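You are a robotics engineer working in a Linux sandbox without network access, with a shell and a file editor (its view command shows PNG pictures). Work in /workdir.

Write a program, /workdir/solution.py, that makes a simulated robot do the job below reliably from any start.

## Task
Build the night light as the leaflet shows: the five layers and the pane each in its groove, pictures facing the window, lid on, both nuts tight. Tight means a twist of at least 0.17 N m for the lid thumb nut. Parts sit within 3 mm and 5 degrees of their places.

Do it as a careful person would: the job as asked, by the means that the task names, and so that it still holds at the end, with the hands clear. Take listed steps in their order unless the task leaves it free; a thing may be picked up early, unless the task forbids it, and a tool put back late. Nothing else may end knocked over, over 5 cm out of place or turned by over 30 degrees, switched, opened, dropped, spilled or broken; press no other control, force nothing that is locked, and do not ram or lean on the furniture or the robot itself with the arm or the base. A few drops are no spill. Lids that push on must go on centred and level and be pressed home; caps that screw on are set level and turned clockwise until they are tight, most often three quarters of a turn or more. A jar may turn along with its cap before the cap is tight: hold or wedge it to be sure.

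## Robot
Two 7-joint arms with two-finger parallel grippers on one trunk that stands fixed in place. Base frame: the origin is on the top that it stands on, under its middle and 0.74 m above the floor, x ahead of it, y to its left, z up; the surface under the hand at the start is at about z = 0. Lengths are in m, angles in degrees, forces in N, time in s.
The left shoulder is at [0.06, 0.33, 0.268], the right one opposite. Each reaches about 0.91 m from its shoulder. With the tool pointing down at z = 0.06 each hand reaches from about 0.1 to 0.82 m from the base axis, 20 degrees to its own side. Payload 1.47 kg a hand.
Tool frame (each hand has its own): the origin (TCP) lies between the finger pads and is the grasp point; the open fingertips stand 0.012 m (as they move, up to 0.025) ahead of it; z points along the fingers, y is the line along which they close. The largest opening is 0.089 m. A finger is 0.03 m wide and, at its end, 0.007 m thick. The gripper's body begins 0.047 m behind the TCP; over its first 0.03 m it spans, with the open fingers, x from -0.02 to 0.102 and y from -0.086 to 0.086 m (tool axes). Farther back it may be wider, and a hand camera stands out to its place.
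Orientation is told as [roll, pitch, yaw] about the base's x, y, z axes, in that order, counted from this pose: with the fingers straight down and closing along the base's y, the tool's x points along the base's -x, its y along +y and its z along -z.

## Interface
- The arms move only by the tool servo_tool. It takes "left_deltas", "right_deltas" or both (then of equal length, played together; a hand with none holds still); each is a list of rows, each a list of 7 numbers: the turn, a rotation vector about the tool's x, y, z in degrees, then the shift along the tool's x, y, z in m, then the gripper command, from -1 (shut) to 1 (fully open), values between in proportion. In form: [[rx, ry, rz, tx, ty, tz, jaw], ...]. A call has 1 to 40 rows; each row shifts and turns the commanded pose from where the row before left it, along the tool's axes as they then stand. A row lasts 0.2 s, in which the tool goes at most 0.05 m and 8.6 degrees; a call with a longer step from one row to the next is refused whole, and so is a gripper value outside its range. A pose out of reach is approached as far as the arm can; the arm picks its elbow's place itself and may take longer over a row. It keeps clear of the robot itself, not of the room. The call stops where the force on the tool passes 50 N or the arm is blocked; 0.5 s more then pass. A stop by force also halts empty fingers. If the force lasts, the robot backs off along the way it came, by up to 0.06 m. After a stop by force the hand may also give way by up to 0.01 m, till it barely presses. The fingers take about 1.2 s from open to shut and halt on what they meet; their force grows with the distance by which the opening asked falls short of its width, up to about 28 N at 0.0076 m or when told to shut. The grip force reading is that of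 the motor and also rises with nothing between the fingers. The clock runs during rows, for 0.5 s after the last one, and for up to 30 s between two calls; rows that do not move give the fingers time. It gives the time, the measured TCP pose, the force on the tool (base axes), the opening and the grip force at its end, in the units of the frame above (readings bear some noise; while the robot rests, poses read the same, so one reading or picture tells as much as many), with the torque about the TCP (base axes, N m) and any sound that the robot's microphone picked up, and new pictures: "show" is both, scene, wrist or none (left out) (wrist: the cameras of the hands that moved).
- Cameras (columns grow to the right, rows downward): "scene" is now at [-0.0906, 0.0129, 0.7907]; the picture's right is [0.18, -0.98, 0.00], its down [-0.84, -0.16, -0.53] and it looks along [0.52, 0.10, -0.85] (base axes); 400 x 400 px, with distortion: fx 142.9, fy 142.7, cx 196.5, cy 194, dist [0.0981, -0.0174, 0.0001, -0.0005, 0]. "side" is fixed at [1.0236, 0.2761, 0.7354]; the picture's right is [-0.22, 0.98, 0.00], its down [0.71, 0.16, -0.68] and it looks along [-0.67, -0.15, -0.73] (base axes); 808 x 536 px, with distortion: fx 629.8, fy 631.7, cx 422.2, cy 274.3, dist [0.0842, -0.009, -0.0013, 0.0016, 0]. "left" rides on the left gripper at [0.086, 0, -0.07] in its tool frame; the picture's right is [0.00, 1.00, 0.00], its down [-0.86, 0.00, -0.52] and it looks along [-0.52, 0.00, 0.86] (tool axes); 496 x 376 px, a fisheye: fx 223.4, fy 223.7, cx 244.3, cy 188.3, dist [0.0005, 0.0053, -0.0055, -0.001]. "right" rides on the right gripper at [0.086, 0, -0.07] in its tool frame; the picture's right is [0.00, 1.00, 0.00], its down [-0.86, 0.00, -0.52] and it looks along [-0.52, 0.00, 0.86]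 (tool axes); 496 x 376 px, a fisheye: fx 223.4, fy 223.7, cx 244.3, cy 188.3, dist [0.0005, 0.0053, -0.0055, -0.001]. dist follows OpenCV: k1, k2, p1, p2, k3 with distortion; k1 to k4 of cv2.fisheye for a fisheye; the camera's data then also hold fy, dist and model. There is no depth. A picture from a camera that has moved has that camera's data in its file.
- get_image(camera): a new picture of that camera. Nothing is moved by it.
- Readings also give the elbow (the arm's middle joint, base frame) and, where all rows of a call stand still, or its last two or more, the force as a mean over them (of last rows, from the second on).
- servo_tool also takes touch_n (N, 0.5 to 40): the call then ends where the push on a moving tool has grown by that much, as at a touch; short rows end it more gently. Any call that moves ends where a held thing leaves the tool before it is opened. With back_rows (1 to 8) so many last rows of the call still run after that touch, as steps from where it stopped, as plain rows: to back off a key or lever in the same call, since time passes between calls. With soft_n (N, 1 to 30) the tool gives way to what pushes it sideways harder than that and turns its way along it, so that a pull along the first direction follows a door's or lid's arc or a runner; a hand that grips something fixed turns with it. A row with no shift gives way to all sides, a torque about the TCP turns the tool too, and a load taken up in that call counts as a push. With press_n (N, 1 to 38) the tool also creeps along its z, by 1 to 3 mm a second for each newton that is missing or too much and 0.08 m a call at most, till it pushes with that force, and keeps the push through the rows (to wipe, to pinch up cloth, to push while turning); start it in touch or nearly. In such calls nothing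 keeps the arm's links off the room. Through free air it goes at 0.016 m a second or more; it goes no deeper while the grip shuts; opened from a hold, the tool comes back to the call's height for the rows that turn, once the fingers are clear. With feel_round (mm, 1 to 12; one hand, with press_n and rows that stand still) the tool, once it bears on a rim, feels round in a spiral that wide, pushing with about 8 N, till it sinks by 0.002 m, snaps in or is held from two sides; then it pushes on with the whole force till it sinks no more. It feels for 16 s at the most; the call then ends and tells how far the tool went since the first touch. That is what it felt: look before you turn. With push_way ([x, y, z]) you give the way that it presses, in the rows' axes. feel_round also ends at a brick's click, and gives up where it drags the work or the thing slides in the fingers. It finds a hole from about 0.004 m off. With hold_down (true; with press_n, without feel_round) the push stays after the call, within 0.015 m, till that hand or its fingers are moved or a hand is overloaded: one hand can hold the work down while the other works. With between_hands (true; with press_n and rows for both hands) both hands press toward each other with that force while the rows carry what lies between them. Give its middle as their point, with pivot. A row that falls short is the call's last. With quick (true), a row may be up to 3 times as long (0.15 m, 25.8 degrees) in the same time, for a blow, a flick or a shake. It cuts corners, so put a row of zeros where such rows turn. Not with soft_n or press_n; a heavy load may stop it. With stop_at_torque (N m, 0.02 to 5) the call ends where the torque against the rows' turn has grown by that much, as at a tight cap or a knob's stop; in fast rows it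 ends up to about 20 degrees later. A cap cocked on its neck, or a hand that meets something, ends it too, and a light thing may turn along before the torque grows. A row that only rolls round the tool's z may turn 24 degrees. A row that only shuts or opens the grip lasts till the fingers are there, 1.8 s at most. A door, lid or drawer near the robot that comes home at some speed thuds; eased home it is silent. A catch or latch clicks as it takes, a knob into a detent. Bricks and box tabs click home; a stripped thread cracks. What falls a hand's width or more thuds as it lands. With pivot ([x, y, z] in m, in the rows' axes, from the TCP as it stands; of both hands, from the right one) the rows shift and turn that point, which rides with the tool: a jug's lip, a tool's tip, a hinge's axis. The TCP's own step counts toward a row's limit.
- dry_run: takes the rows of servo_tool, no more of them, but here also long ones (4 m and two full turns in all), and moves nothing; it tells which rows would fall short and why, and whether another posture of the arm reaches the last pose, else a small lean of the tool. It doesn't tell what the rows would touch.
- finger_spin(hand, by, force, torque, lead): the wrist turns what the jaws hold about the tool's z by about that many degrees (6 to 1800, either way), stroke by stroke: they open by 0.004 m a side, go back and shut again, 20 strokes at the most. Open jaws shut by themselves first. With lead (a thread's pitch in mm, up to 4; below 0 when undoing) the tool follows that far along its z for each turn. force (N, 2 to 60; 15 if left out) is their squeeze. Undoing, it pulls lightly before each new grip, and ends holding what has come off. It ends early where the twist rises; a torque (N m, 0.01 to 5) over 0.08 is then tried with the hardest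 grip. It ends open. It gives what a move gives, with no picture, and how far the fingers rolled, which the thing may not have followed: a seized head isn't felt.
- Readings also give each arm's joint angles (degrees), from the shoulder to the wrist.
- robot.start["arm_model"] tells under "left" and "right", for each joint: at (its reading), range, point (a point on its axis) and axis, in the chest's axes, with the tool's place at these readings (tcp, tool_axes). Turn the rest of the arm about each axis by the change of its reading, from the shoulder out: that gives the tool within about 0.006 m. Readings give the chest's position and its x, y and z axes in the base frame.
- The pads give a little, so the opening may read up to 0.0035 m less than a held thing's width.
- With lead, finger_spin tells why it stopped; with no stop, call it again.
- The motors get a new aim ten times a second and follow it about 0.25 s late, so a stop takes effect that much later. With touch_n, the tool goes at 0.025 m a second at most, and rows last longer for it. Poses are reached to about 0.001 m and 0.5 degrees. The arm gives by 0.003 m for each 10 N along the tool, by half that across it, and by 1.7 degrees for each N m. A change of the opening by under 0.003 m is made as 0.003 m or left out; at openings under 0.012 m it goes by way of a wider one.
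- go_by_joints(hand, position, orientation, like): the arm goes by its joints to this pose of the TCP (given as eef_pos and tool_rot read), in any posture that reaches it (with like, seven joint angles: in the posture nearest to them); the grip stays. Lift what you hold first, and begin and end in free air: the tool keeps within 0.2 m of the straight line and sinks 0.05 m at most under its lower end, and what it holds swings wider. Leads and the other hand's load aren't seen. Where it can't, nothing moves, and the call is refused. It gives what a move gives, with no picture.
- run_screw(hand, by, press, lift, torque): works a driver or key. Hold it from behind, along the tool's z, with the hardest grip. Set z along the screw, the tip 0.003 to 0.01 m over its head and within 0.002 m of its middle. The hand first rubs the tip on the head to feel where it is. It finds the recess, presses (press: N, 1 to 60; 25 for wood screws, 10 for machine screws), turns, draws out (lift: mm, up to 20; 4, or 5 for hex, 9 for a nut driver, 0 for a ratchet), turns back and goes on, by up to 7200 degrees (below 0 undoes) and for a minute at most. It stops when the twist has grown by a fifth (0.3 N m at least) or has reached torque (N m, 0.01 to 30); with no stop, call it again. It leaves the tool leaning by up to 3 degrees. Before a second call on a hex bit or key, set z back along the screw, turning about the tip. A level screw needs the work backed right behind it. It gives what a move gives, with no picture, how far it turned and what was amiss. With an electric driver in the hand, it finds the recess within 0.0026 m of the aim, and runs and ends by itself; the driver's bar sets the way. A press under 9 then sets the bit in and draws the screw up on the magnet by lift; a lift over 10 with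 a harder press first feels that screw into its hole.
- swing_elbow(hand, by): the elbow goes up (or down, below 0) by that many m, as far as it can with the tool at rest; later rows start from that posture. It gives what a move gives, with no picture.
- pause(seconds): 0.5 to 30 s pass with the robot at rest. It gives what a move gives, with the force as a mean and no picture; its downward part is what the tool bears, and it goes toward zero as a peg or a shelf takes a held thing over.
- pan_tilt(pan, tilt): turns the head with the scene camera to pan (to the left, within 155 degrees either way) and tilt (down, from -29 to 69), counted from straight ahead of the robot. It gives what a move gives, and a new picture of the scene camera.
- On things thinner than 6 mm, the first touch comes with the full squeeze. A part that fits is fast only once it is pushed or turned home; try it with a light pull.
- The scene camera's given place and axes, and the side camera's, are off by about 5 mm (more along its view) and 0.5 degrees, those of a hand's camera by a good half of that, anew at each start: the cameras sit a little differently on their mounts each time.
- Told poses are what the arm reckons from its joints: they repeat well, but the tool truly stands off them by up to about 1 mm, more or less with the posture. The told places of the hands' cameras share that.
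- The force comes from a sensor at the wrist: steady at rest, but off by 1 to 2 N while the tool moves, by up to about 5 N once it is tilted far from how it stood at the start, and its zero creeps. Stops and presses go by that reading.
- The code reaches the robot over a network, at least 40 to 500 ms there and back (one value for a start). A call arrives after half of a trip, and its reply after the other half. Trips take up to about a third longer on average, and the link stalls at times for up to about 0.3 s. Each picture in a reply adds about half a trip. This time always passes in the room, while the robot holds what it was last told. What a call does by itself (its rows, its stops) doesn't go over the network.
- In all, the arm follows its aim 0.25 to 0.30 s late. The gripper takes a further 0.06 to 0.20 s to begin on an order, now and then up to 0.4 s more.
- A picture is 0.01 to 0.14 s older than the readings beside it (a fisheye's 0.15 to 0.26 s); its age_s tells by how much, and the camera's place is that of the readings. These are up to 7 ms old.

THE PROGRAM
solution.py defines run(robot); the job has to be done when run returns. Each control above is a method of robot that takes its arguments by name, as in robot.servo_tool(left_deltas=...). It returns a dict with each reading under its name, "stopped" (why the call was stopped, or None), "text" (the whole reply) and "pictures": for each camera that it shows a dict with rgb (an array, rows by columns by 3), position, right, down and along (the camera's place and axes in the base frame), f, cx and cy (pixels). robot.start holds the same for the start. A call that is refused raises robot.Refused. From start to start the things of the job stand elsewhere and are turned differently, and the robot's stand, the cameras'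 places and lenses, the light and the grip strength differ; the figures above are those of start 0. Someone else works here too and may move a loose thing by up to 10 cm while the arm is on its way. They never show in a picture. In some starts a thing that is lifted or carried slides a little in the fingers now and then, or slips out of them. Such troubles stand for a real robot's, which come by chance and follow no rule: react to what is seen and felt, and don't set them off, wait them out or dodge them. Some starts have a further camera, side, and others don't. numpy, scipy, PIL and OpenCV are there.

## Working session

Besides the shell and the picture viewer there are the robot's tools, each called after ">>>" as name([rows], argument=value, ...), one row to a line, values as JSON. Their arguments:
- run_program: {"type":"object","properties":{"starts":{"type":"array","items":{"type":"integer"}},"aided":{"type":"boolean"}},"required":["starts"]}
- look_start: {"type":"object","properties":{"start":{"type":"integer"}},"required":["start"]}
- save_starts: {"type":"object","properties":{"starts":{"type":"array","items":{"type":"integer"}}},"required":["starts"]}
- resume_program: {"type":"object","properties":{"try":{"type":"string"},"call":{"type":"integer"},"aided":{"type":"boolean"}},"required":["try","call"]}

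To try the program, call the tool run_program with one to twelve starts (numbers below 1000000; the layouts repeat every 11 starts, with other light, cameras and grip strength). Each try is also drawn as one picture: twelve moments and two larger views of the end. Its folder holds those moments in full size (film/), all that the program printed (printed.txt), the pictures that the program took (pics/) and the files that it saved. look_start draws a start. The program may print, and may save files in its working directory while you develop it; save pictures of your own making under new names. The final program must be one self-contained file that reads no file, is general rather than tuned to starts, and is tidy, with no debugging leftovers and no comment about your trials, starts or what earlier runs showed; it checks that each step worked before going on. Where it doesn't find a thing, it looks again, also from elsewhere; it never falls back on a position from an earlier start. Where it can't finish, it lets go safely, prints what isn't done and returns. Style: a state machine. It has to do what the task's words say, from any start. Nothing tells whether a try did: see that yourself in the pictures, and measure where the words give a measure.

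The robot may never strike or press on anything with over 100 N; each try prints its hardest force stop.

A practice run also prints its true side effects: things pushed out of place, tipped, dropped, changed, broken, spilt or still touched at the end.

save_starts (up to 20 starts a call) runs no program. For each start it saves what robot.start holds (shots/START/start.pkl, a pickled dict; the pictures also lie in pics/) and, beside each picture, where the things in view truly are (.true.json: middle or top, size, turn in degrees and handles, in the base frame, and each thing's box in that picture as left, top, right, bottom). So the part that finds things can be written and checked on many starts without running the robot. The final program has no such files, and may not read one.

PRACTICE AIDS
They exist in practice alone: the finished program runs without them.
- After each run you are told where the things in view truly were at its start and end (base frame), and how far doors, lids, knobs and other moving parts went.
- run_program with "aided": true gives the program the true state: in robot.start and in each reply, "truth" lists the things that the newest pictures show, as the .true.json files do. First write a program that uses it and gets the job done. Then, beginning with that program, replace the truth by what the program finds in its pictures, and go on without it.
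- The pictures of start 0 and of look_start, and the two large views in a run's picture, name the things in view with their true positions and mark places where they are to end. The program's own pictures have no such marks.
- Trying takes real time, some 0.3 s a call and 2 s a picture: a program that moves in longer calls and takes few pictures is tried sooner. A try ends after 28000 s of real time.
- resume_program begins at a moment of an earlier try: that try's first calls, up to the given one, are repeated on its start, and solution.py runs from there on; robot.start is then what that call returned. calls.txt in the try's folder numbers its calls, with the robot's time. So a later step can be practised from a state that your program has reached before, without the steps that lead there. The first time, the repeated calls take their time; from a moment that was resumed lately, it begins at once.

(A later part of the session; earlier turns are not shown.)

View /workdir/v1.png

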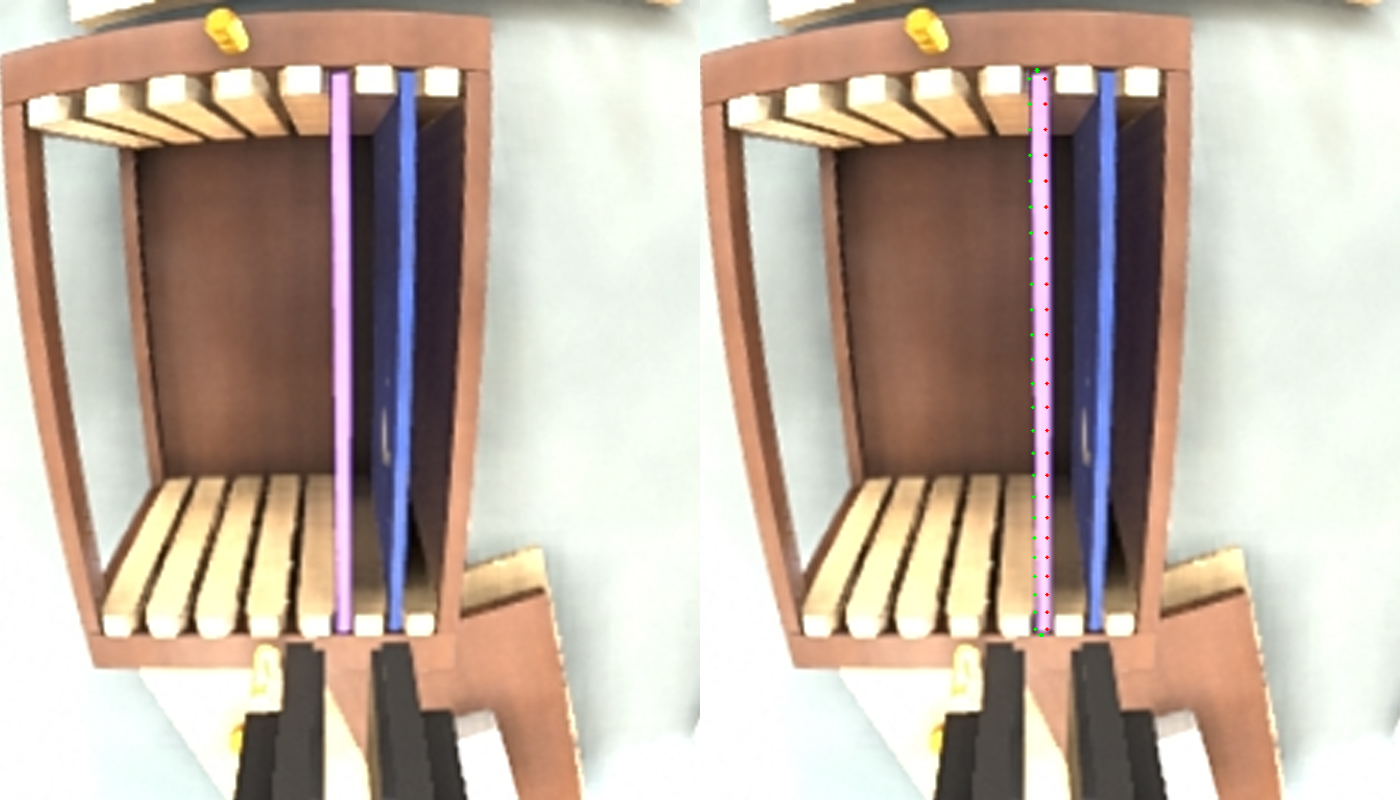

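```bash
cd /workdir && cat mk.sh && wc -l src/*.py && cat src/a_geometry.py src/b_vision.py
```

```text
#!/bin/sh
# mk.sh [extra dev files]: builds solution.py
cd /workdir; cat src/*.py "$@" > solution.py; python -c "import solution"
  107 src/a_geometry.py
  312 src/b_vision.py
  165 src/c_things.py
  206 src/d_arm.py
  151 src/e_bench.py
  587 src/f_steps.py
   75 src/g_machine.py
 1603 total
"""Builds the night light: six plates into the case, the lid on, both thumb nuts tight.

The left hand places the plates, the right hand the lid and the nuts. Every thing is found in the
hand cameras' pictures by fitting its edges, and is looked at again right before it is touched.
Lengths are in m and angles in degrees; a pose is a 4 x 4 matrix in the base frame.
"""
import copy
import itertools
import math
from dataclasses import dataclass
from enum import Enum, auto
from typing import Callable

import cv2
import numpy as np
from scipy.ndimage import gaussian_filter1d
from scipy.optimize import least_squares
from scipy.spatial.transform import Rotation

# ---------------------------------------------------------------------------------------- poses

TOOL_DOWN = np.diag([-1.0, 1.0, -1.0, 1.0])


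def shift(x=0.0, y=0.0, z=0.0):
    pose = np.eye(4)
    pose[:3, 3] = x, y, z
    return pose


def turn(x=0.0, y=0.0, z=0.0):
    """The pose turned by this rotation vector."""
    pose = np.eye(4)
    pose[:3, :3] = Rotation.from_rotvec([x, y, z], degrees=True).as_matrix()
    return pose


def level(place, yaw=0.0):
    return shift(*place) @ turn(z=yaw)


def down(place, yaw=0.0):
    """The tool pose with the fingers straight down."""
    return level(place, yaw) @ TOOL_DOWN


def nudge(pose, step):
    """The pose moved along its own axes by step = (x, y, z in mm, rotation vector)."""
    return pose @ shift(*np.asarray(step[:3]) / 1000) @ turn(*step[3:])


def inverse(pose):
    return np.linalg.inv(pose)


def apply(pose, points):
    return np.asarray(points, float) @ pose[:3, :3].T + pose[:3, 3]


def place_of(pose):
    return pose[:3, 3].copy()


def yaw_of(pose):
    """The yaw of a level thing or of a tool that points down."""
    return math.degrees(math.atan2(-pose[0, 1], pose[1, 1]))


def heading_of(pose):
    """The yaw of a thing's x axis, however it is rolled about that axis."""
    return math.degrees(math.atan2(pose[1, 0], pose[0, 0]))


def tilt_of(pose):
    """How far a thing's z axis is from straight up."""
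    return math.degrees(math.acos(np.clip(pose[2, 2], -1, 1)))


def at_height(pose, z):
    return shift(z=z - pose[2, 3]) @ pose


def upright(pose):
    return level(place_of(pose), yaw_of(pose))


def turned_like(pose, other):
    """The pose, or the pose turned half round, whichever is turned more like the other."""
    return pose if pose[:3, 1] @ other[:3, 1] > 0 else pose @ turn(z=180)


def distance(a, b):
    return float(np.linalg.norm(a[:3, 3] - b[:3, 3]))


def rotation_between(a, b):
    """The rotation vector, in a's axes, that turns a into b."""
    return Rotation.from_matrix(a[:3, :3].T @ b[:3, :3]).as_rotvec(degrees=True)


def angle(a, b):
    return float(np.linalg.norm(rotation_between(a, b)))


def wrap(degrees, period=360.0):
    return (degrees + period / 2) % period - period / 2


# --------------------------------------------------------------------------------------- vision

SHIFT_ONLY, LEVEL_ONLY, HEIGHT_ONLY = (1e3, 1e3, 0, 0, 0, 0), (1e3, 1e3, 0, 0, 0, 1e3), (0, 0, 5, 0, 0, 0)
ANY_PLACE, ANY_HEIGHT = (1e3, 1e3, 1e3, 0, 0, 0), (1e3, 1e3, 5, 0, 0, 1e3)


def green(rgb):
    return rgb[..., 1]


def whiteness(rgb):
    return rgb.min(axis=-1)


def chroma(hue):
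    """A function that tells how far colours stand from grey toward this hue."""
    weights = np.cos(np.radians(hue - np.array([0, 120, 240]))).astype(np.float32)
    return lambda rgb: rgb @ weights


def likeness(hue, saturation):
    """A function that is above zero only for colours near this hue and over this saturation."""
    along, across = chroma(hue), chroma(hue + 90)
    return lambda rgb: np.maximum(along(rgb) - 1.5 * abs(across(rgb)) - saturation * rgb.max(axis=-1), 0)


def fingertip(opening):
    """How far the fingertips stand ahead of the TCP."""
    return 0.0245 - 1.55 * opening ** 2


@dataclass
class Box:
    """A box between two corners in the frame of a pose."""
    pose: np.ndarray
    low: tuple
    high: tuple

    def holds(self, points):
        local = apply(inverse(self.pose), points)
        return np.all((local > self.low) & (local < self.high), axis=-1)

    def hides(self, eye, points):
        """Which points lie in it or behind it, seen from the eye."""
        eye, points = apply(inverse(self.pose), eye), apply(inverse(self.pose), points)
        a, b = ((corner - eye) / (points - eye + 1e-12) for corner in (self.low, self.high))
        enter, leave = np.minimum(a, b).max(axis=-1), np.maximum(a, b).min(axis=-1)
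        return (enter < leave) & (enter < 1) & (leave > 0)


def gripper_boxes(tool, opening):
    """Boxes that cover the gripper as its camera sees it."""
    half, tip = opening / 2, fingertip(opening) + 0.002
    boxes = [Box(tool, (-0.03, -0.1, -0.2), (0.03, 0.1, -0.045))]
    for side in (-1, 1):
        for depth, width, front in ((0.017, 0.009, tip), (0.009, 0.016, tip - 0.008),
                                    (0.017, 0.03, tip - 0.04), (0.017, 0.06, tip - 0.055)):
            low, high = sorted((side * (half - 0.001), side * (half + width)))
            boxes.append(Box(tool, (-depth, low, -0.06), (depth, high, front)))
    return boxes


class View:
    """A picture of a hand camera, with the poses of the camera and the tool at that time."""

    def __init__(self, picture, tool, blockers, mount):
        self.rgb = np.asarray(picture["rgb"], np.float32)
        self.focal = np.array([picture["f"], picture["fy"]])
        self.centre = np.array([picture["cx"], picture["cy"]])
        self.dist = picture["dist"]
        axes = np.array([picture["right"], picture["down"], picture["along"]]).T
        self.told = shift(*picture["position"])
        self.told[:3, :3] = Rotation.from_matrix(axes).as_matrix()
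        self.tool = tool
        self.blockers = blockers
        self.remount(mount)

    def remount(self, mount):
        """Applies the measured error of the camera's mount."""
        self.pose = nudge(self.told, mount)
        self.eye = place_of(self.pose)

    def past(self, *boxes):
        """The same picture, without what lies in or behind these boxes."""
        view = copy.copy(self)
        view.blockers = [*self.blockers, *boxes]
        return view

    def project(self, points):
        local = (np.asarray(points, float) - self.eye) @ self.pose[:3, :3]
        radius = np.hypot(local[..., 0], local[..., 1]) + 1e-12
        theta = np.arctan2(radius, local[..., 2])
        bent = theta * np.polyval([*self.dist[3::-1], 1.0], theta ** 2)
        return self.centre + self.focal * local[..., :2] * (bent / radius)[..., None]

    def sees(self, points):
        """Which points are in the picture and not behind a blocker."""
        pixels = self.project(points)
        size = np.array(self.rgb.shape[1::-1])
        seen = np.all((pixels > 4) & (pixels < size - 5), axis=-1)
        seen &= np.linalg.norm(pixels - self.centre, axis=-1) < size[0] / 2 - 12
        for box in self.blockers:
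            seen &= ~box.hides(self.eye, points)
        return seen

    def pick(self, pixels):
        """The colours at these pixel positions."""
        flat = np.asarray(pixels, np.float32).reshape(-1, pixels.shape[-2], 2)
        colours = cv2.remap(self.rgb, flat, None, cv2.INTER_CUBIC, borderMode=cv2.BORDER_REPLICATE)
        return colours.reshape(*pixels.shape[:-1], 3)

    def colours(self, points):
        return self.pick(self.project(points))


@dataclass
class Edges:
    """Points on a thing's edges, in its own frame. Across each, along `rise`, the thing's tint
    grows. An edge shows from in front of its `face`, and only from behind its `side`, if any."""
    point: np.ndarray
    along: np.ndarray
    rise: np.ndarray
    face: np.ndarray
    side: np.ndarray

    def __add__(self, other):
        return Edges(*(np.vstack(pair) for pair in zip(vars(self).values(), vars(other).values())))

    def __getitem__(self, chosen):
        return Edges(*(values[chosen] for values in vars(self).values()))

    def moved(self, pose):
        point, *directions = vars(self).values()
        return Edges(apply(pose, point), *(values @ pose[:3, :3].T for values in directions))

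    def shown(self, view):
        to_eye = view.eye - self.point
        facing = (np.sum(to_eye * self.face, axis=1) > 0) & (np.sum(to_eye * self.side, axis=1) <= 0)
        return facing & view.sees(self.point)


def flat_edges(points, outward, bright, solid):
    """Edges round a level face that is brighter or darker than what surrounds it. The sides of a
    solid look like its face, so its edges show only as its silhouette."""
    points, outward = np.array(points, float), np.array(outward, float)
    up = np.tile((0.0, 0.0, 1.0), (len(points), 1))
    return Edges(points, np.cross(outward, up), -outward if bright else outward, up, outward * solid)


def rectangle(centre, size, spacing, bright=True, solid=True, margin=0.002):
    points, outward = [], []
    for axis in (0, 1):
        reach = max(size[1 - axis] / 2 - margin, 0)
        for offset in np.linspace(-reach, reach, max(2, round(2 * reach / spacing) + 1)):
            for sign in (-1, 1):
                normal = sign * np.eye(3)[axis]
                points.append(centre + normal * size[axis] / 2 + offset * np.eye(3)[1 - axis])
                outward.append(normal)
    return flat_edges(points, outward, bright, solid)


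def circle(centre, diameter, count, bright=True, solid=False):
    angles = np.linspace(0, 2 * math.pi, count, endpoint=False)
    outward = np.stack([np.cos(angles), np.sin(angles), 0 * angles], axis=1)
    return flat_edges(centre + outward * diameter / 2, outward, bright, solid)


def cylinder(top, bottom, diameter, count):
    """The silhouette of an upright cylinder between two heights, seen from above."""
    foot = circle((0, 0, bottom), diameter, count)
    foot.face = -foot.rise
    return circle((0, 0, top), diameter, count, solid=True) + foot


def block(size, spacing):
    """The silhouette, from any side, of a box that hangs from the origin."""
    faces = []
    for face in (turn(), turn(x=90), turn(x=180), turn(x=-90), turn(y=90), turn(y=-90)):
        x, y, z = np.abs(size @ face[:3, :3])
        faces.append(rectangle((0, 0, z / 2), (x, y), spacing).moved(shift(z=-size[2] / 2) @ face))
    return sum(faces[1:], faces[0])


def drum(top, bottom, diameter, count):
    """The silhouette, from any side, of a cylinder between two heights."""
    ring = circle((0, 0, 0), diameter, count)
    outward, up = -ring.rise, ring.face
    before, after = (apply(turn(z=sign * 180 / count), outward) for sign in (-1, 1))
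    creases = [(top, outward, up), (bottom, outward, -up)]
    creases += [(height, before, after) for height in np.arange(bottom + 0.0015, top - 0.001, 0.0015)]
    parts = [Edges(ring.point + (0, 0, height), np.cross(a, b), -a - b, *faces)
             for height, a, b in creases for faces in ((a, b), (b, a))]
    return sum(parts[1:], parts[0])


def find_edges(view, edges, tint, reach):
    """Searches across each edge, up to `reach` pixels. Returns which edges are in view, which of
    all were found, and for each the pixel found and the direction across."""
    pixels = view.project(edges.point)
    along = view.project(edges.point + 1e-4 * edges.along) - pixels
    along /= np.linalg.norm(along, axis=1, keepdims=True) + 1e-12
    across = along[:, ::-1] * (-1, 1)
    rise = view.project(edges.point + 1e-4 * edges.rise) - pixels
    across *= np.sign(np.sum(rise * across, axis=1, keepdims=True))
    steps = np.arange(-reach - 1, reach + 1.01, 0.25)
    line = pixels[:, None] + steps[:, None] * across[:, None]
    colours = sum(view.pick(line + k * along[:, None]) for k in (-0.8, 0, 0.8)) / 3
    slope = 4 * gaussian_filter1d(tint(colours), 2, axis=1, order=1, mode="nearest")
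    best = np.argmax(slope[:, 4:-4], axis=1) + 4
    before, peak, after = (slope[np.arange(len(best)), best + k] for k in (-1, 0, 1))
    offset = steps[best] + np.clip((before - after) / (before - 2 * peak + after - 1e-9), -2, 2) / 8
    seen = edges.shown(view)
    found = seen & (peak >= before) & (peak >= after) & (peak > 4)
    return seen, found, pixels + offset[:, None] * across, across


def fit(views, edges, tint, pose, freedom=LEVEL_ONLY, reaches=(3, 2, 1.5), mount=None, seeds=None):
    """Moves the pose until the edges lie on those in the pictures. `freedom` is how far it may be
    off along each of its axes (mm, degrees). A given `mount` is refined as well, in place, starting
    from `seeds`, the poses that the pictures give one by one.
    Returns the pose and the share of the visible edges that the worst picture bears out."""
    spread = np.r_[freedom, np.zeros(6) if mount is None else (5, 5, 5, 0.5, 0.5, 0.5)]
    free = spread > 0
    steps = np.r_[np.zeros(6), np.zeros(6) if mount is None else mount]

    def misses(values):
        steps[free] = values
        points = apply(nudge(pose, steps[:6]), edges.point)
        result = []
        for view, (_, found, pixels, across) in zip(views, finds):
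            if mount is not None:
                view.remount(steps[6:])
            result.append(np.sum((view.project(points) - pixels) * across, axis=1)[found])
        return result

    def residuals(values):
        return np.concatenate([*misses(values), 0.3 * values / spread[free]])

    for reach in reaches:
        finds = [find_edges(view, edges.moved(seed), tint, reach)
                 for view, seed in zip(views, seeds or [nudge(pose, steps[:6])] * len(views))]
        best = least_squares(residuals, steps[free], loss="soft_l1" if seeds else "cauchy",
                             f_scale=reach / 4, max_nfev=40).x
        support = min(np.sum(np.abs(miss) < 0.8) / max(find[0].sum(), 12)
                      for miss, find in zip(misses(best), finds))
        seeds = None
    if mount is not None:
        mount[:] = steps[6:]
    return nudge(pose, steps[:6]), support


def best_fit(views, edges, tint, guesses, freedom, reaches, doubt=0.0):
    """The best of the fits from several guesses, each doubted by so much for each m from the first."""
    fits = [fit(views, edges, tint, guess, freedom, reaches) for guess in guesses]
    scores = [support - doubt * distance(guess, guesses[0]) for guess, (_, support) in zip(guesses, fits)]
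    return fits[np.argmax(scores)]


def level_grid(view, tint, centre, cells, cell):
    """The tint on a level square round a pose, and where on it the view is free."""
    steps = np.arange(-cells, cells + 1) * cell
    xs, ys = np.meshgrid(steps, steps)
    points = apply(centre, np.dstack([xs, ys, 0 * xs]))
    return np.ascontiguousarray(tint(view.colours(points))), view.sees(points)


def search(view, edges, tint, guess, radius, yaws, cell=0.0015):
    """The level pose within `radius` of the guess, turned by one of `yaws`, whose edges match the
    picture best."""
    size = np.linalg.norm(edges.point[:, :2], axis=1).max() + 3 * cell
    pad, span = math.ceil(size / cell), math.ceil(radius / cell)
    layers = []
    for height in np.unique(edges.point[:, 2]):
        image, seen = level_grid(view, tint, guess @ shift(z=height), span + pad, cell)
        image = cv2.GaussianBlur(image, (0, 0), 0.8)
        slope = np.dstack([cv2.Sobel(image, -1, 1, 0), cv2.Sobel(image, -1, 0, 1)]) / 8
        slope *= seen[..., None] / (np.linalg.norm(slope, axis=2, keepdims=True) + 6)
        layers.append((slope, edges[edges.point[:, 2] == height]))
    best_score, best = -np.inf, guess
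    for yaw in yaws:
        score = np.zeros((2 * span + 1, 2 * span + 1), np.float32)
        for slope, layer in layers:
            turned = layer.moved(turn(z=yaw))
            columns, rows = (np.round(turned.point[:, :2] / cell).astype(int) + pad).T
            kernel = np.zeros((2 * pad + 1, 2 * pad + 1, 2), np.float32)
            np.add.at(kernel, (rows, columns), turned.rise[:, :2])
            score += cv2.matchTemplate(slope, kernel, cv2.TM_CCORR)
        _, top, _, (column, row) = cv2.minMaxLoc(score)
        if top > best_score:
            best_score = top
            best = guess @ level(((column - span) * cell, (row - span) * cell, 0), yaw)
    return best


def spot(view, tint, guess, radius, size, cell=0.0015):
    """The guess, shifted to the patch of this size that stands out most in the tint."""
    span = math.ceil(radius / cell)
    image, seen = level_grid(view, tint, guess, span, cell)
    inner, outer = (cv2.GaussianBlur(image * seen, (0, 0), share * size / cell) for share in (0.25, 0.6))
    column, row = cv2.minMaxLoc(inner - outer)[3]
    return guess @ shift((column - span) * cell, (row - span) * cell)


def contrast(views, edges, tint, shifts, gap):
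    """For each shift, the share of the edges that have more tint just inside than outside."""
    shares = []
    for view in views:
        inside, *outside = (tint(view.colours(shifts[:, None] + edges.point + way * edges.rise))
                            for way in (gap, -gap, -0.008))
        shares.append(np.tanh((inside - np.maximum(*outside)) / 15).mean(axis=1))
    return np.mean(shares, axis=0)
```

```bash
cd /workdir && cat src/c_things.py src/d_arm.py
```

```text
# --------------------------------------------------------------------------------------- things

CASE_LENGTH, CASE_WIDTH, CASE_HEIGHT = 0.176, 0.112, 0.112
GROOVE_PITCH, GROOVE_TOP = 0.015, 0.111
STUD_OFFSET, STUD_TOP = 0.0815, 0.132
PLATE_LENGTH, PLATE_THICKNESS, PLATE_HEIGHT, RACKED_TOP = 0.146, 0.003, 0.099, 0.103
TOP_BAR = 0.014  # over the opening of a layer
RACK_LENGTH, RACK_WIDTH, RACK_HEIGHT = 0.23, 0.17, 0.016
LID_THICKNESS, LID_REST = 0.008, 0.016
LAMP_LENGTH, LAMP_WIDTH, LAMP_TOP = 0.060, 0.034, 0.028
NUT_DIAMETER, NUT_COLLAR, NUT_HEAD, NUT_HEIGHT = 0.024, 0.011, 0.0085, 0.013
BOARD_TOP = 0.006
# How a plate can rest in, on or beside the rack: its lean, and the height of its foot.
PLATE_RESTS = [(0, 0.004), *((lean, 0.017) for lean in range(0, 91, 6)),
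               (99, 0.017), (106, 0.029), (90, 0.0015), (81, 0.0015), (74, 0.0015)]
HALF_TURN = np.arange(-90, 90, 2.0)


@dataclass(eq=False)
class Thing:
    """What a thing looks like. Its `outline` in the `coarse` tint picks it out from the others,
    its `edges` in the `fine` tint give its exact pose."""
    name: str
    outline: Edges
    coarse: Callable
    edges: Edges
    fine: Callable
    freedom: tuple
    least_support: float

    def refine(self, views, guess, freedom=None, reaches=(3, 2, 1.5), strictness=1.0):
        """Its pose, if it is within a few pixels of the guess, else None."""
        pose, support = fit(views, self.edges, self.fine, guess, freedom or self.freedom, reaches)
        return pose if support >= strictness * self.least_support else None

    def find(self, view, guess, radius, yaws=HALF_TURN, strictness=1.0):
        """Its pose, if it is within `radius` of the guess and about as high, else None."""
        rough = search(view, self.outline, self.coarse, guess, radius, yaws)
        return self.refine([view], rough, None, (5, 3, 2, 1.5), strictness)


@dataclass(eq=False)
class Plate(Thing):
    """The origin is in the middle of its top edge. Its `face` and `body` show it however it lies."""
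    face: Edges
    body: Edges
    clear: bool

    def find_fallen(self, views, middle):
        """Its pose in, on or beside the rack, if its middle is near this level pose, else None.
        A clear plate shows only a strip at its top, which can't tell how far it leans."""
        shifts = np.array([(x, y, 0) for x in np.arange(-0.02, 0.021, 0.005)
                           for y in np.arange(-0.1, 0.101, 0.004)]) @ middle[:3, :3].T
        guesses = []
        for (lean, foot), side, yaw in itertools.product(PLATE_RESTS, (1, -1), range(-16, 17, 4)):
            if lean in (0, 90) or not self.clear:
                height = foot + math.cos(math.radians(lean)) * PLATE_HEIGHT / 2
                pose = at_height(middle, height) @ turn(z=yaw) @ turn(x=side * lean) @ shift(z=PLATE_HEIGHT / 2)
                shares = contrast(views, self.face.moved(pose), self.coarse, shifts, 0.003)
                guesses.append((shares.max(), shift(*shifts[shares.argmax()]) @ pose))
        best_score, best = 0.3, None
        for _, guess in sorted(guesses, key=lambda pair: -pair[0])[:10]:
            pose, _ = fit(views, self.body, self.fine, guess, (1e3, 1e3, 1e3, 1e3 * (not self.clear), 1e3, 1e3),
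                          (5, 3, 2, 1.5))
            score = (contrast(views, self.face.moved(pose), self.coarse, np.zeros((1, 3)), 0.002)[0]
                     - distance(pose @ shift(z=-PLATE_HEIGHT / 2), middle))
            if score > best_score:
                best_score, best = score, pose
        return best


class TippedNut(Thing):
    """A nut that lies on its side."""

    def find(self, view, guess, radius, yaws=None, strictness=1.0):
        middle = spot(view, self.coarse, at_height(guess, BOARD_TOP + NUT_DIAMETER / 2), radius, NUT_DIAMETER)
        guesses = [middle @ turn(z=yaw) @ turn(x=90) @ shift(z=NUT_HEAD / 2) for yaw in range(0, 360, 30)]
        pose, support = best_fit([view], self.edges, self.fine, guesses, self.freedom, (6, 3, 1.5))
        return pose if support >= strictness * self.least_support else None


def make_case():
    """The origin is under its middle; +y is the window's side."""
    edges = rectangle((0, 0, CASE_HEIGHT), (CASE_LENGTH, CASE_WIDTH), 0.008, bright=False)
    for end in (-1, 1):
        for rib in range(-3, 4):
            centre = (end * 0.07135, rib * GROOVE_PITCH, CASE_HEIGHT)
            edges += rectangle(centre, (0.0061, 0.0074), 1, solid=False)
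    return Thing("case", edges, green, edges, green, ANY_HEIGHT, 0.5)


def make_rack():
    """The origin is in the middle of its top; its slots run along x."""
    edges = rectangle((0, 0, 0), (RACK_WIDTH, RACK_LENGTH), 0.01)
    return Thing("rack", edges, chroma(35), edges, chroma(35), LEVEL_ONLY, 0.4)


def make_plate(name, coarse, fine, size):
    """`size` is how large its coloured part looks."""
    length, thickness, depth = size
    top = rectangle((0, 0, 0), (length, thickness), 0.006)
    tips = top[np.repeat(np.flatnonzero(top.rise[:, 0]), 4)]  # these tell it from other lines
    end = rectangle((0, 0, 0), (depth, thickness), 0.008).moved(shift(length / 2, 0, -depth / 2) @ turn(y=90))
    edges = top + tips + end + end.moved(turn(z=180))
    face = rectangle((0, 0, 0), (length, depth), 0.014, margin=0.005).moved(shift(z=-depth / 2) @ turn(x=90))
    body = block(np.array(size), 0.008)
    clear = depth < PLATE_HEIGHT
    if not clear:
        face += face[face.rise[:, 2] > 0.5][1:-1].moved(shift(z=depth - TOP_BAR))
        bar = block(np.array((0.12, thickness, TOP_BAR)), 0.008)
        body += bar[bar.point[:, 2] < 0.0005 - TOP_BAR]
    return Plate(name, top, coarse, edges, fine, LEVEL_ONLY, 0.7, face, body, clear)


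def make_layer(name, hue, saturation):
    return make_plate(name + " layer", likeness(hue, saturation), chroma(hue), (0.147, 0.0034, PLATE_HEIGHT))


def make_lid():
    """The origin is in the middle of its underside."""
    edges = (rectangle((0, 0, LID_THICKNESS), (CASE_LENGTH, CASE_WIDTH), 0.01, bright=False)
             + rectangle((0, 0, LAMP_TOP), (LAMP_LENGTH, LAMP_WIDTH), 0.004, margin=0.005)
             + circle((0, 0, LAMP_TOP + 0.001), 0.01, 12, bright=False))
    return Thing("lid", edges, green, edges, green, ANY_HEIGHT, 0.6)


def make_stud():
    """The origin is in the middle of its tip."""
    edges = cylinder(-0.002, -0.012, 0.0058, 16)
    return Thing("stud", edges[:16], BRASS, edges, chroma(48), SHIFT_ONLY, 0.6)


def make_nut():
    """The origin is in the middle of its head's top."""
    head = cylinder(0, -NUT_HEAD, NUT_DIAMETER, 32)
    return Thing("nut", head[:32], BRASS, head, chroma(48), SHIFT_ONLY, 0.5)


def make_tipped_nut():
    edges = drum(0, -NUT_HEAD, NUT_DIAMETER, 24) + drum(-NUT_HEAD, -NUT_HEIGHT, NUT_COLLAR, 12)
    return TippedNut("nut", edges, BRASS, edges, chroma(48), (1e3, 8, 1e3, 0, 1e3, 0), 0.55)


BRASS = likeness(43, 0.4)
NUT_HOLE = circle((0, 0, 0), 0.0062, 16, bright=False)
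CASE, RACK, LID, STUD = make_case(), make_rack(), make_lid(), make_stud()
NUT, TIPPED_NUT = make_nut(), make_tipped_nut()
PLATES = [make_layer("sky", 229, 0.2), make_layer("mountain", 275, 0.15), make_layer("forest", 180, 0.25),
          make_layer("cottage", 24, 0.42), make_layer("meadow", 109, 0.2),
          make_plate("pane", whiteness, whiteness, (0.145, 0.0037, 0.01))]


def window_forward(view, case):
    """The case's pose with +y toward the long wall that looks least like its rim."""
    def shade(points):
        colours = view.colours(apply(case, np.reshape(points, (1, -1, 3))))[0]
        return np.median(colours / colours.sum(axis=1, keepdims=True), axis=0)

    rim = shade([(x, y, CASE_HEIGHT) for x in (-STUD_OFFSET, STUD_OFFSET) for y in (-0.04, -0.02, 0.02, 0.04)])
    walls = [shade([(x, side * 0.052, z) for x in (-0.04, -0.02, 0, 0.02, 0.04) for z in (0.05, 0.06, 0.07, 0.08)])
             for side in (1, -1)]
    front, back = (np.linalg.norm(wall - rim) for wall in walls)
    return case if front > back else case @ turn(z=180)


# ----------------------------------------------------------------------------------------- arms

FULL_OPENING, CAMERA_OFFSET = 0.0887, 0.086
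FAST, GENTLE, SLOW = 0.04, 0.01, 0.003  # m in a row
ROW_TURN, MOST_ROWS = 7.5, 40
TOUCH = 3.5  # N
CLEAR_HEIGHT = 0.18
SHOULDER_ROOM = 0.2
LEFT_SHOULDER = np.array([0.06, 0.33])
OTHER = {"left": "right", "right": "left"}
# Where each hand waits, well above the leaflet: its place, its yaw and the arm's usual joint angles.
PARKING = {"left": ((0.5, 0.42, 0.42), 180, (20, -10, -30, 100, -5, 90, 0)),
           "right": ((0.42, -0.33, 0.42), -90, (-20, -20, 20, 100, 5, 95, -90))}


class Trouble(Exception):
    """A step didn't work."""


class OutOfReach(Trouble):
    """This arm can't get there."""


class CaseLost(Trouble):
    """The case has to be looked for anew."""


class Missing(Trouble):
    """The part isn't in its place and has to be fetched again."""


class Hopeless(Trouble):
    """The job can't be finished."""


def overhead(place, yaw, height, beyond=0.0):
    """The tool pose at this height whose camera is above the place, or so far beyond it."""
    return down((*place[:2], height), yaw) @ shift(beyond - CAMERA_OFFSET)


def aloft(pose, height):
    """The pose at this height, moved out from the left shoulder if it is too near it."""
    away = pose[:2, 3] - LEFT_SHOULDER
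    push = away * max(SHOULDER_ROOM / np.linalg.norm(away) - 1, 0)
    return shift(*push) @ at_height(pose, height)


class Arm:
    """One arm with its gripper and camera. `pose` is measured, `aim` is what was last commanded."""

    def __init__(self, robot, side):
        self.robot, self.side = robot, side
        self.sign = 1 if side == "left" else -1
        self.middle_yaw = 140 if side == "left" else -120  # the wrist turns half round each way
        self.mount = None
        self.opening = FULL_OPENING
        self.load = None  # a box round what it holds, in the tool's frame
        self.read(robot.start)
        self.aim = self.pose

    def read(self, reply):
        self.pose = shift(*reply[self.side + "_eef_pos"])
        self.pose[:3, :3] = Rotation.from_euler("xyz", reply[self.side + "_tool_rot"], True).as_matrix()
        self.pose = self.pose @ TOOL_DOWN
        self.width = reply[self.side + "_grip_width"]
        self.twist = reply[self.side + "_torque"][2]
        self.contorted = abs(reply[self.side + "_joint angles"][0]) > 80  # its elbow then hangs low
        self.stopped = reply.get("stopped")

    @property
    def height(self):
        return self.pose[2, 3]

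    def row(self, *step):
        return [*map(float, step or [0] * 6), float(np.clip(2 * self.opening / FULL_OPENING - 1, -1, 1))]

    def coordinates(self, pose):
        """Place, yaw, roll and pitch, with the yaw counted so that the wrist passes no stop."""
        yaw, *tilt = Rotation.from_matrix((pose @ TOOL_DOWN)[:3, :3]).as_euler("ZXY", degrees=True)
        return np.r_[place_of(pose), self.middle_yaw + wrap(yaw - self.middle_yaw), tilt]

    def between(self, start, goal, fraction):
        values = (1 - fraction) * self.coordinates(start) + fraction * self.coordinates(goal)
        pose = shift(*values[:3])
        pose[:3, :3] = Rotation.from_euler("ZXY", values[3:], degrees=True).as_matrix()
        return pose @ TOOL_DOWN

    def rows(self, start, goal, step, turn_step=ROW_TURN):
        change = self.coordinates(goal) - self.coordinates(start)
        count = math.ceil(max(np.linalg.norm(change[:3]) / step, np.linalg.norm(change[3:]) / turn_step, 1))
        poses = [self.between(start, goal, k / count) for k in range(count + 1)]
        return [self.row(*rotation_between(a, b), *place_of(inverse(a) @ b))
                for a, b in zip(poses, poses[1:])]

    def reaches(self, goal, *further):
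        """Whether the arm can travel to the goal and go on straight to the further poses."""
        poses = [self.aim, *self.route(goal), *further]
        rows = [row for a, b in zip(poses, poses[1:]) for row in self.rows(a, b, 0.1, 30)]
        return "fall short" not in self.robot.dry_run(**{self.side + "_deltas": rows})["text"]

    def play(self, rows, **options):
        for first in range(0, len(rows), MOST_ROWS):
            part = rows[first:first + MOST_ROWS]
            self.read(self.robot.servo_tool(**{self.side + "_deltas": part}, **options))
            for row in part:
                self.aim = self.aim @ shift(*row[3:6]) @ turn(*row[:3])
            if self.stopped:
                self.aim = self.pose
                break
        if self.load is not None and (self.width < 0.001 or "left the tool" in (self.stopped or "")):
            self.load = None
            raise Trouble("it slipped out of the fingers")

    def move(self, goal, step=FAST):
        self.play(self.rows(self.aim, goal, step))
        if self.stopped:
            raise Trouble(f"the {self.side} hand met something")
        if distance(self.pose, goal) > 0.005 or angle(self.pose, goal) > 3:
            self.aim = self.pose
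            raise OutOfReach(f"the {self.side} hand didn't get where it should")

    def route(self, goal, height=CLEAR_HEIGHT):
        """The poses on the way to the goal: up to this height at least, across, and down."""
        up = [aloft(self.aim, height)] if self.aim[2, 3] < height - 0.002 else []
        across = [aloft(goal, max(height, goal[2, 3]))]
        return up + across + ([goal] if distance(across[0], goal) > 1e-4 else [])

    def travel(self, goal, height=CLEAR_HEIGHT, step=FAST):
        for pose in self.route(goal, height):
            self.move(pose, step)

    def park(self):
        """Goes up and aside. Going by the joints brings the arm back to its usual posture."""
        place, yaw, joints = PARKING[self.side]
        self.let_go()
        self.play(self.rows(self.aim, aloft(self.aim, place[2]), FAST))
        try:
            self.read(self.robot.go_by_joints(hand=self.side, position=list(place), orientation=[0, 0, yaw],
                                              like=list(joints)))
            self.aim = self.pose
        except self.robot.Refused:
            self.move(down(place, yaw))

    def feel_toward(self, goal, step=SLOW):
        """Goes toward the goal until it is there or has twice felt a touch at the same place.
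        Tells whether it got there."""
        touched_at = None
        while True:
            self.play(self.rows(self.aim, goal, step), touch_n=TOUCH)
            if not self.stopped:
                return distance(self.pose, goal) < 0.004
            if touched_at is not None and distance(touched_at, goal) - distance(self.pose, goal) < 0.001:
                return False
            touched_at = self.pose

    def ease_down(self, depth):
        """Goes down while giving way sideways, so that a slope can guide what it holds."""
        rows = self.rows(self.pose, shift(z=-depth) @ self.pose, 0.0005)
        self.play(rows + [self.row()] * 3, soft_n=1.5, touch_n=12)
        self.aim = self.pose

    def settle(self, goal, points, tolerance=0.0004):
        """Corrects the pose until these points, in the tool's frame, are above their goals.
        Between corrections a small shake frees the joints."""
        shake = []
        for _ in range(8):
            self.play(shake + self.rows(self.aim, goal, GENTLE) + [self.row()] * 2)
            self.aim = self.between(self.aim, self.pose, 0.6)
            if np.abs(apply(self.pose, points) - apply(goal, points))[:, :2].max() < tolerance:
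                return
            shake = [self.row(0.5, 0.5, 0.5, 0, 0, -0.002), self.row(-0.5, -0.5, -0.5, 0, 0, 0.002)]

    def open(self, opening):
        self.opening, self.load = opening, None
        self.play([self.row()])

    def let_go(self):
        """Lowers a load until it rests on something, and frees whatever is between the fingers."""
        if self.load is not None:
            self.load = None
            self.feel_toward(at_height(self.pose, fingertip(0.0)), 0.005)
        if self.opening < self.width - 0.001:
            self.open(min(self.width + 0.012, FULL_OPENING))

    def grasp(self, width, load):
        """Shuts the fingers and makes sure that they hold something of this width."""
        opening = self.opening
        self.open(0.0)
        if not max(width - 0.004, 0.0012) < self.width < width + 0.002:
            self.open(opening)
            raise Trouble("the fingers didn't get hold of it")
        self.load = load

    def spin(self, degrees, torque, lead):
        """Turns what is between the fingers. Tells whether the twist rose to this torque."""
        self.read(self.robot.finger_spin(hand=self.side, by=degrees, force=15, torque=torque, lead=lead))
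        self.aim, self.opening = self.pose, self.width
        return "twist" in (self.stopped or "")

    def look(self):
        self.play([self.row()] * 2)
        picture = self.robot.get_image(camera=self.side)["pictures"][self.side]
        mount = np.zeros(6) if self.mount is None else self.mount
        return View(picture, self.pose, gripper_boxes(self.pose, self.width), mount)
```

```bash
cd /workdir && cat src/e_bench.py src/g_machine.py
```

```text
# ---------------------------------------------------------------------------------------- bench

LEAFLET_SIDE = Box(np.eye(4), (-1, -1, -1), (1, -0.01, 1))  # no part is looked for or fetched here
OVER_THE_WORK = (0.42, 0.15, 0.34)  # a hand comes in by this place, higher than the leaflet
# Where a hand looks round from: its place, and how far it is turned toward its own side.
VANTAGES = [(OVER_THE_WORK, 90), ((0.6, 0.13, 0.26), 180), ((0.3, 0.15, 0.3), 180),
            ((0.45, 0.28, 0.26), 0), ((0.3, 0.12, 0.24), 45)]
# Further views of the case that tell how a camera sits: its place over the case, and the turn.
MOUNT_VIEWS = [((0.05, 0.07, 0.22), 180), ((0.05, -0.07, 0.22), 180), ((0.03, 0.0, 0.28), 135),
               ((-0.05, 0.0, 0.22), 90), ((0.05, 0.0, 0.22), 90), ((-0.04, 0.0, 0.22), 0)]
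SMALL_TURNS = np.arange(-30, 31, 2.0)
MOVED_BY = 0.12  # how far from where it was last seen a thing is looked for first


class Bench:
    """What all steps share: the arms, the pictures of the table and the pose of the case."""

    def __init__(self, robot):
        self.arms = {side: Arm(robot, side) for side in PARKING}
        self.arm = None  # the one at work
        self.overviews = []
        self.close_view = None
        self.case = None
        self.racked = list(PLATES)
        self.lid_on = False
        self.plates_front = None  # a pose with +y toward where the plates' pictures face

    def use(self, side):
        """Makes room for this arm and has it ready, with its camera's mount measured."""
        arm = self.arms[side]
        if self.arm is not arm or arm.contorted:
            self.arms[OTHER[side]].park()
            arm.park()
            self.arm = arm
            arm.move(down(OVER_THE_WORK, arm.sign * 90))
        if arm.mount is None:
            self.measure_mount()
        return arm

    def look_round(self):
        """Yields new pictures of the table from one vantage after another."""
        self.overviews = []
        for place, yaw in VANTAGES:
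            vantage = down(place, self.arm.sign * yaw)
            if self.arm.reaches(vantage):
                self.arm.travel(vantage)
                self.overviews.append(self.arm.look())
                yield self.overviews[-1]

    def case_box(self, margin=0.005):
        x, y = CASE_LENGTH / 2 + margin, CASE_WIDTH / 2 + margin
        return Box(self.case, (-x, -y, -1), (x, y, CASE_HEIGHT + LAMP_TOP))

    def sightings(self, thing, height, last_seen, yaws=HALF_TURN, hidden=()):
        """Yields poses that a thing may have: the last known one, those in the pictures at hand,
        then those in new pictures."""
        if last_seen is not None:
            yield last_seen
        at_hand = [view for view in (self.close_view, *self.overviews) if view is not None]
        for view in itertools.chain(at_hand, self.look_round()):
            middle = level((*view.tool[:2, 3], height))
            pose = thing.find(view.past(LEAFLET_SIDE, *hidden), middle, 0.27, yaws, strictness=0.6)
            if pose is not None:
                yield pose

    def close_in(self, thing, pose, viewpoint, yaws):
        """Takes the camera to its viewpoint for a thing that was seen at this pose, until the thing
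        is found where it is expected. Returns its pose, or None."""
        goal = viewpoint(pose)
        for _ in range(4):
            if goal is None or LEAFLET_SIDE.holds(place_of(pose)) or not self.arm.reaches(goal):
                break
            self.arm.travel(goal)
            view = self.arm.look()
            pose = thing.find(view, upright(pose), MOVED_BY, yaws)
            if pose is None:
                break
            goal = viewpoint(pose)
            if goal is not None and distance(goal, view.tool) < 0.008 and angle(goal, view.tool) < 3:
                self.close_view = view
                return pose
        return None

    def locate(self, thing, sightings, viewpoint, yaws=SMALL_TURNS):
        """The first of the sightings that a close look bears out."""
        for sighting in sightings:
            pose = self.close_in(thing, sighting, viewpoint, yaws)
            if pose is not None:
                return pose
        raise OutOfReach(f"the {self.arm.side} hand finds no {thing.name} within its reach")

    def case_top(self):
        """What shows of the case from above, and how high that thing's origin is."""
        return (LID, CASE_HEIGHT) if self.lid_on else (CASE, 0.0)

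    def sight_case(self, view):
        """Updates the pose of the case from this picture. Tells whether it stood as expected."""
        thing, height = self.case_top()
        if self.arm.load is not None:
            view = view.past(Box(view.tool, *self.arm.load))
        expected = at_height(self.case, height)
        pose = thing.refine([view], expected)
        if pose is None:
            pose = thing.find(view, expected, MOVED_BY, SMALL_TURNS)
        if pose is None:
            raise CaseLost("the case isn't where it was")
        self.case = at_height(pose, 0.0)
        return distance(pose, expected) < 0.005 and angle(pose, expected) < 3

    def locate_case(self):
        """Finds the case, and returns the pose of its top as the close view shows it."""
        thing, height = self.case_top()
        last_seen = None if self.case is None else at_height(self.case, height)
        seen = self.locate(thing, self.sightings(thing, height, last_seen),
                           lambda pose: overhead(place_of(pose), 180, 0.22, 0.04))
        seen = window_forward(self.close_view, seen) if self.case is None else turned_like(seen, self.case)
        self.case = at_height(seen, 0.0)
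        return seen

    def measure_mount(self):
        """Measures how the camera truly sits on the hand, from several views of the case."""
        arm = self.arm
        arm.open(FULL_OPENING)
        thing, height = self.case_top()
        seeds, views = [self.locate_case()], [self.close_view]
        for (x, y, z), yaw in MOUNT_VIEWS:
            vantage = overhead(place_of(self.case) + (x, y, 0), arm.sign * yaw, z)
            if arm.reaches(vantage):
                arm.travel(vantage)
                view = arm.look()
                seed = thing.find(view, seeds[0], 0.02, np.arange(-4, 5))
                if seed is not None:
                    seeds.append(seed)
                    views.append(view)
        if len(views) < 5:
            raise Trouble("the case doesn't show from all sides")
        mount = np.zeros(6)
        pose, support = fit(views, thing.edges, thing.fine, at_height(self.case, height),
                            LEVEL_ONLY, (2, 2, 1.5), mount, seeds)
        if support < thing.least_support:
            raise Trouble("the pictures of the case don't agree")
        arm.mount, self.case = mount, at_height(pose, 0.0)

    def clears_case(self, pose):
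        """Whether the gripper and its camera stay off the case at this tool pose."""
        xs, ys = np.meshgrid(np.linspace(-0.03, 0.102, 12), np.linspace(-1, 1, 9))
        body = np.dstack([xs, ys * np.where(xs < 0.04, 0.075, 0.035), np.full_like(xs, -0.047)])
        fingers = [(x, y, 0.02) for x in (-0.015, 0.015) for y in (-0.04, 0, 0.04)]
        return not self.case_box().holds(apply(pose, np.vstack([body.reshape(-1, 3), fingers]))).any()


# -------------------------------------------------------------------------------- state machine

MOST_TROUBLES, MOST_RIGHTINGS = 8, 14  # for one part


class Machine:
    def __init__(self, robot):
        self.robot = robot
        self.bench = Bench(robot)
        self.steps = [PlateStep(self.bench, groove) for groove in range(len(PLATES))]
        self.steps += [LidStep(self.bench), NutStep(self.bench, 1, "first nut"),
                       NutStep(self.bench, -1, "second nut")]
        self.troubles = self.rightings = 0

    def run(self):
        state = State.FIND
        while state is not State.DONE:
            self.rightings += state is State.RIGHT
            try:
                state = self.handler(state)()
            except (Trouble, self.robot.Refused) as trouble:
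                state = self.recover(state, trouble)
            if state is State.FIND and (self.troubles > MOST_TROUBLES or self.rightings > MOST_RIGHTINGS):
                state = State.FINISH

    def handler(self, state):
        owner = self if state in (State.POSTPONE, State.NEXT, State.FINISH) else self.steps[0]
        return getattr(owner, state.name.lower())

    def recover(self, state, trouble):
        """The state to go on from after this trouble."""
        if state is State.FINISH:
            return State.DONE
        step, arm = self.steps[0], self.bench.arm
        print(f"{step.name}, {state.name}: {trouble}")
        self.troubles += 1
        if isinstance(trouble, OutOfReach) and OTHER[step.side] in step.sides:
            step.side = OTHER[step.side]
        if isinstance(trouble, CaseLost):
            arm.mount = None
        holding = arm is not None and arm.load is not None
        if isinstance(trouble, Hopeless) or self.troubles > MOST_TROUBLES + 3 * holding:
            return State.FINISH
        if not holding:
            lost = isinstance(trouble, Missing) or state.value < State.AIM.value or state is State.PUT_BACK
            return State.FIND if lost else State.CHECK
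        if state in (State.RIGHT, State.REGRIP):
            return step.afresh
        if isinstance(trouble, (OutOfReach, CaseLost)) or self.troubles > MOST_TROUBLES or state is State.PUT_BACK:
            return State.PUT_BACK
        return State.AIM if self.troubles % 3 else step.afresh

    def postpone(self):
        """A fallen plate has to wait until the others are out of its way."""
        print(f"Other plates are in the way of the fallen {self.steps[0].name}, so they go in first.")
        self.steps.insert(len(self.bench.racked) - 1, self.steps.pop(0))
        return State.FIND

    def next(self):
        self.steps.pop(0)
        self.troubles = self.rightings = 0
        return State.FIND if self.steps else State.FINISH

    def finish(self):
        if self.steps:
            print("Not done:", ", ".join(step.name for step in self.steps))
        if self.bench.arm is not None:
            self.bench.arm.park()
        return State.DONE


def run(robot):
    Machine(robot).run()
```

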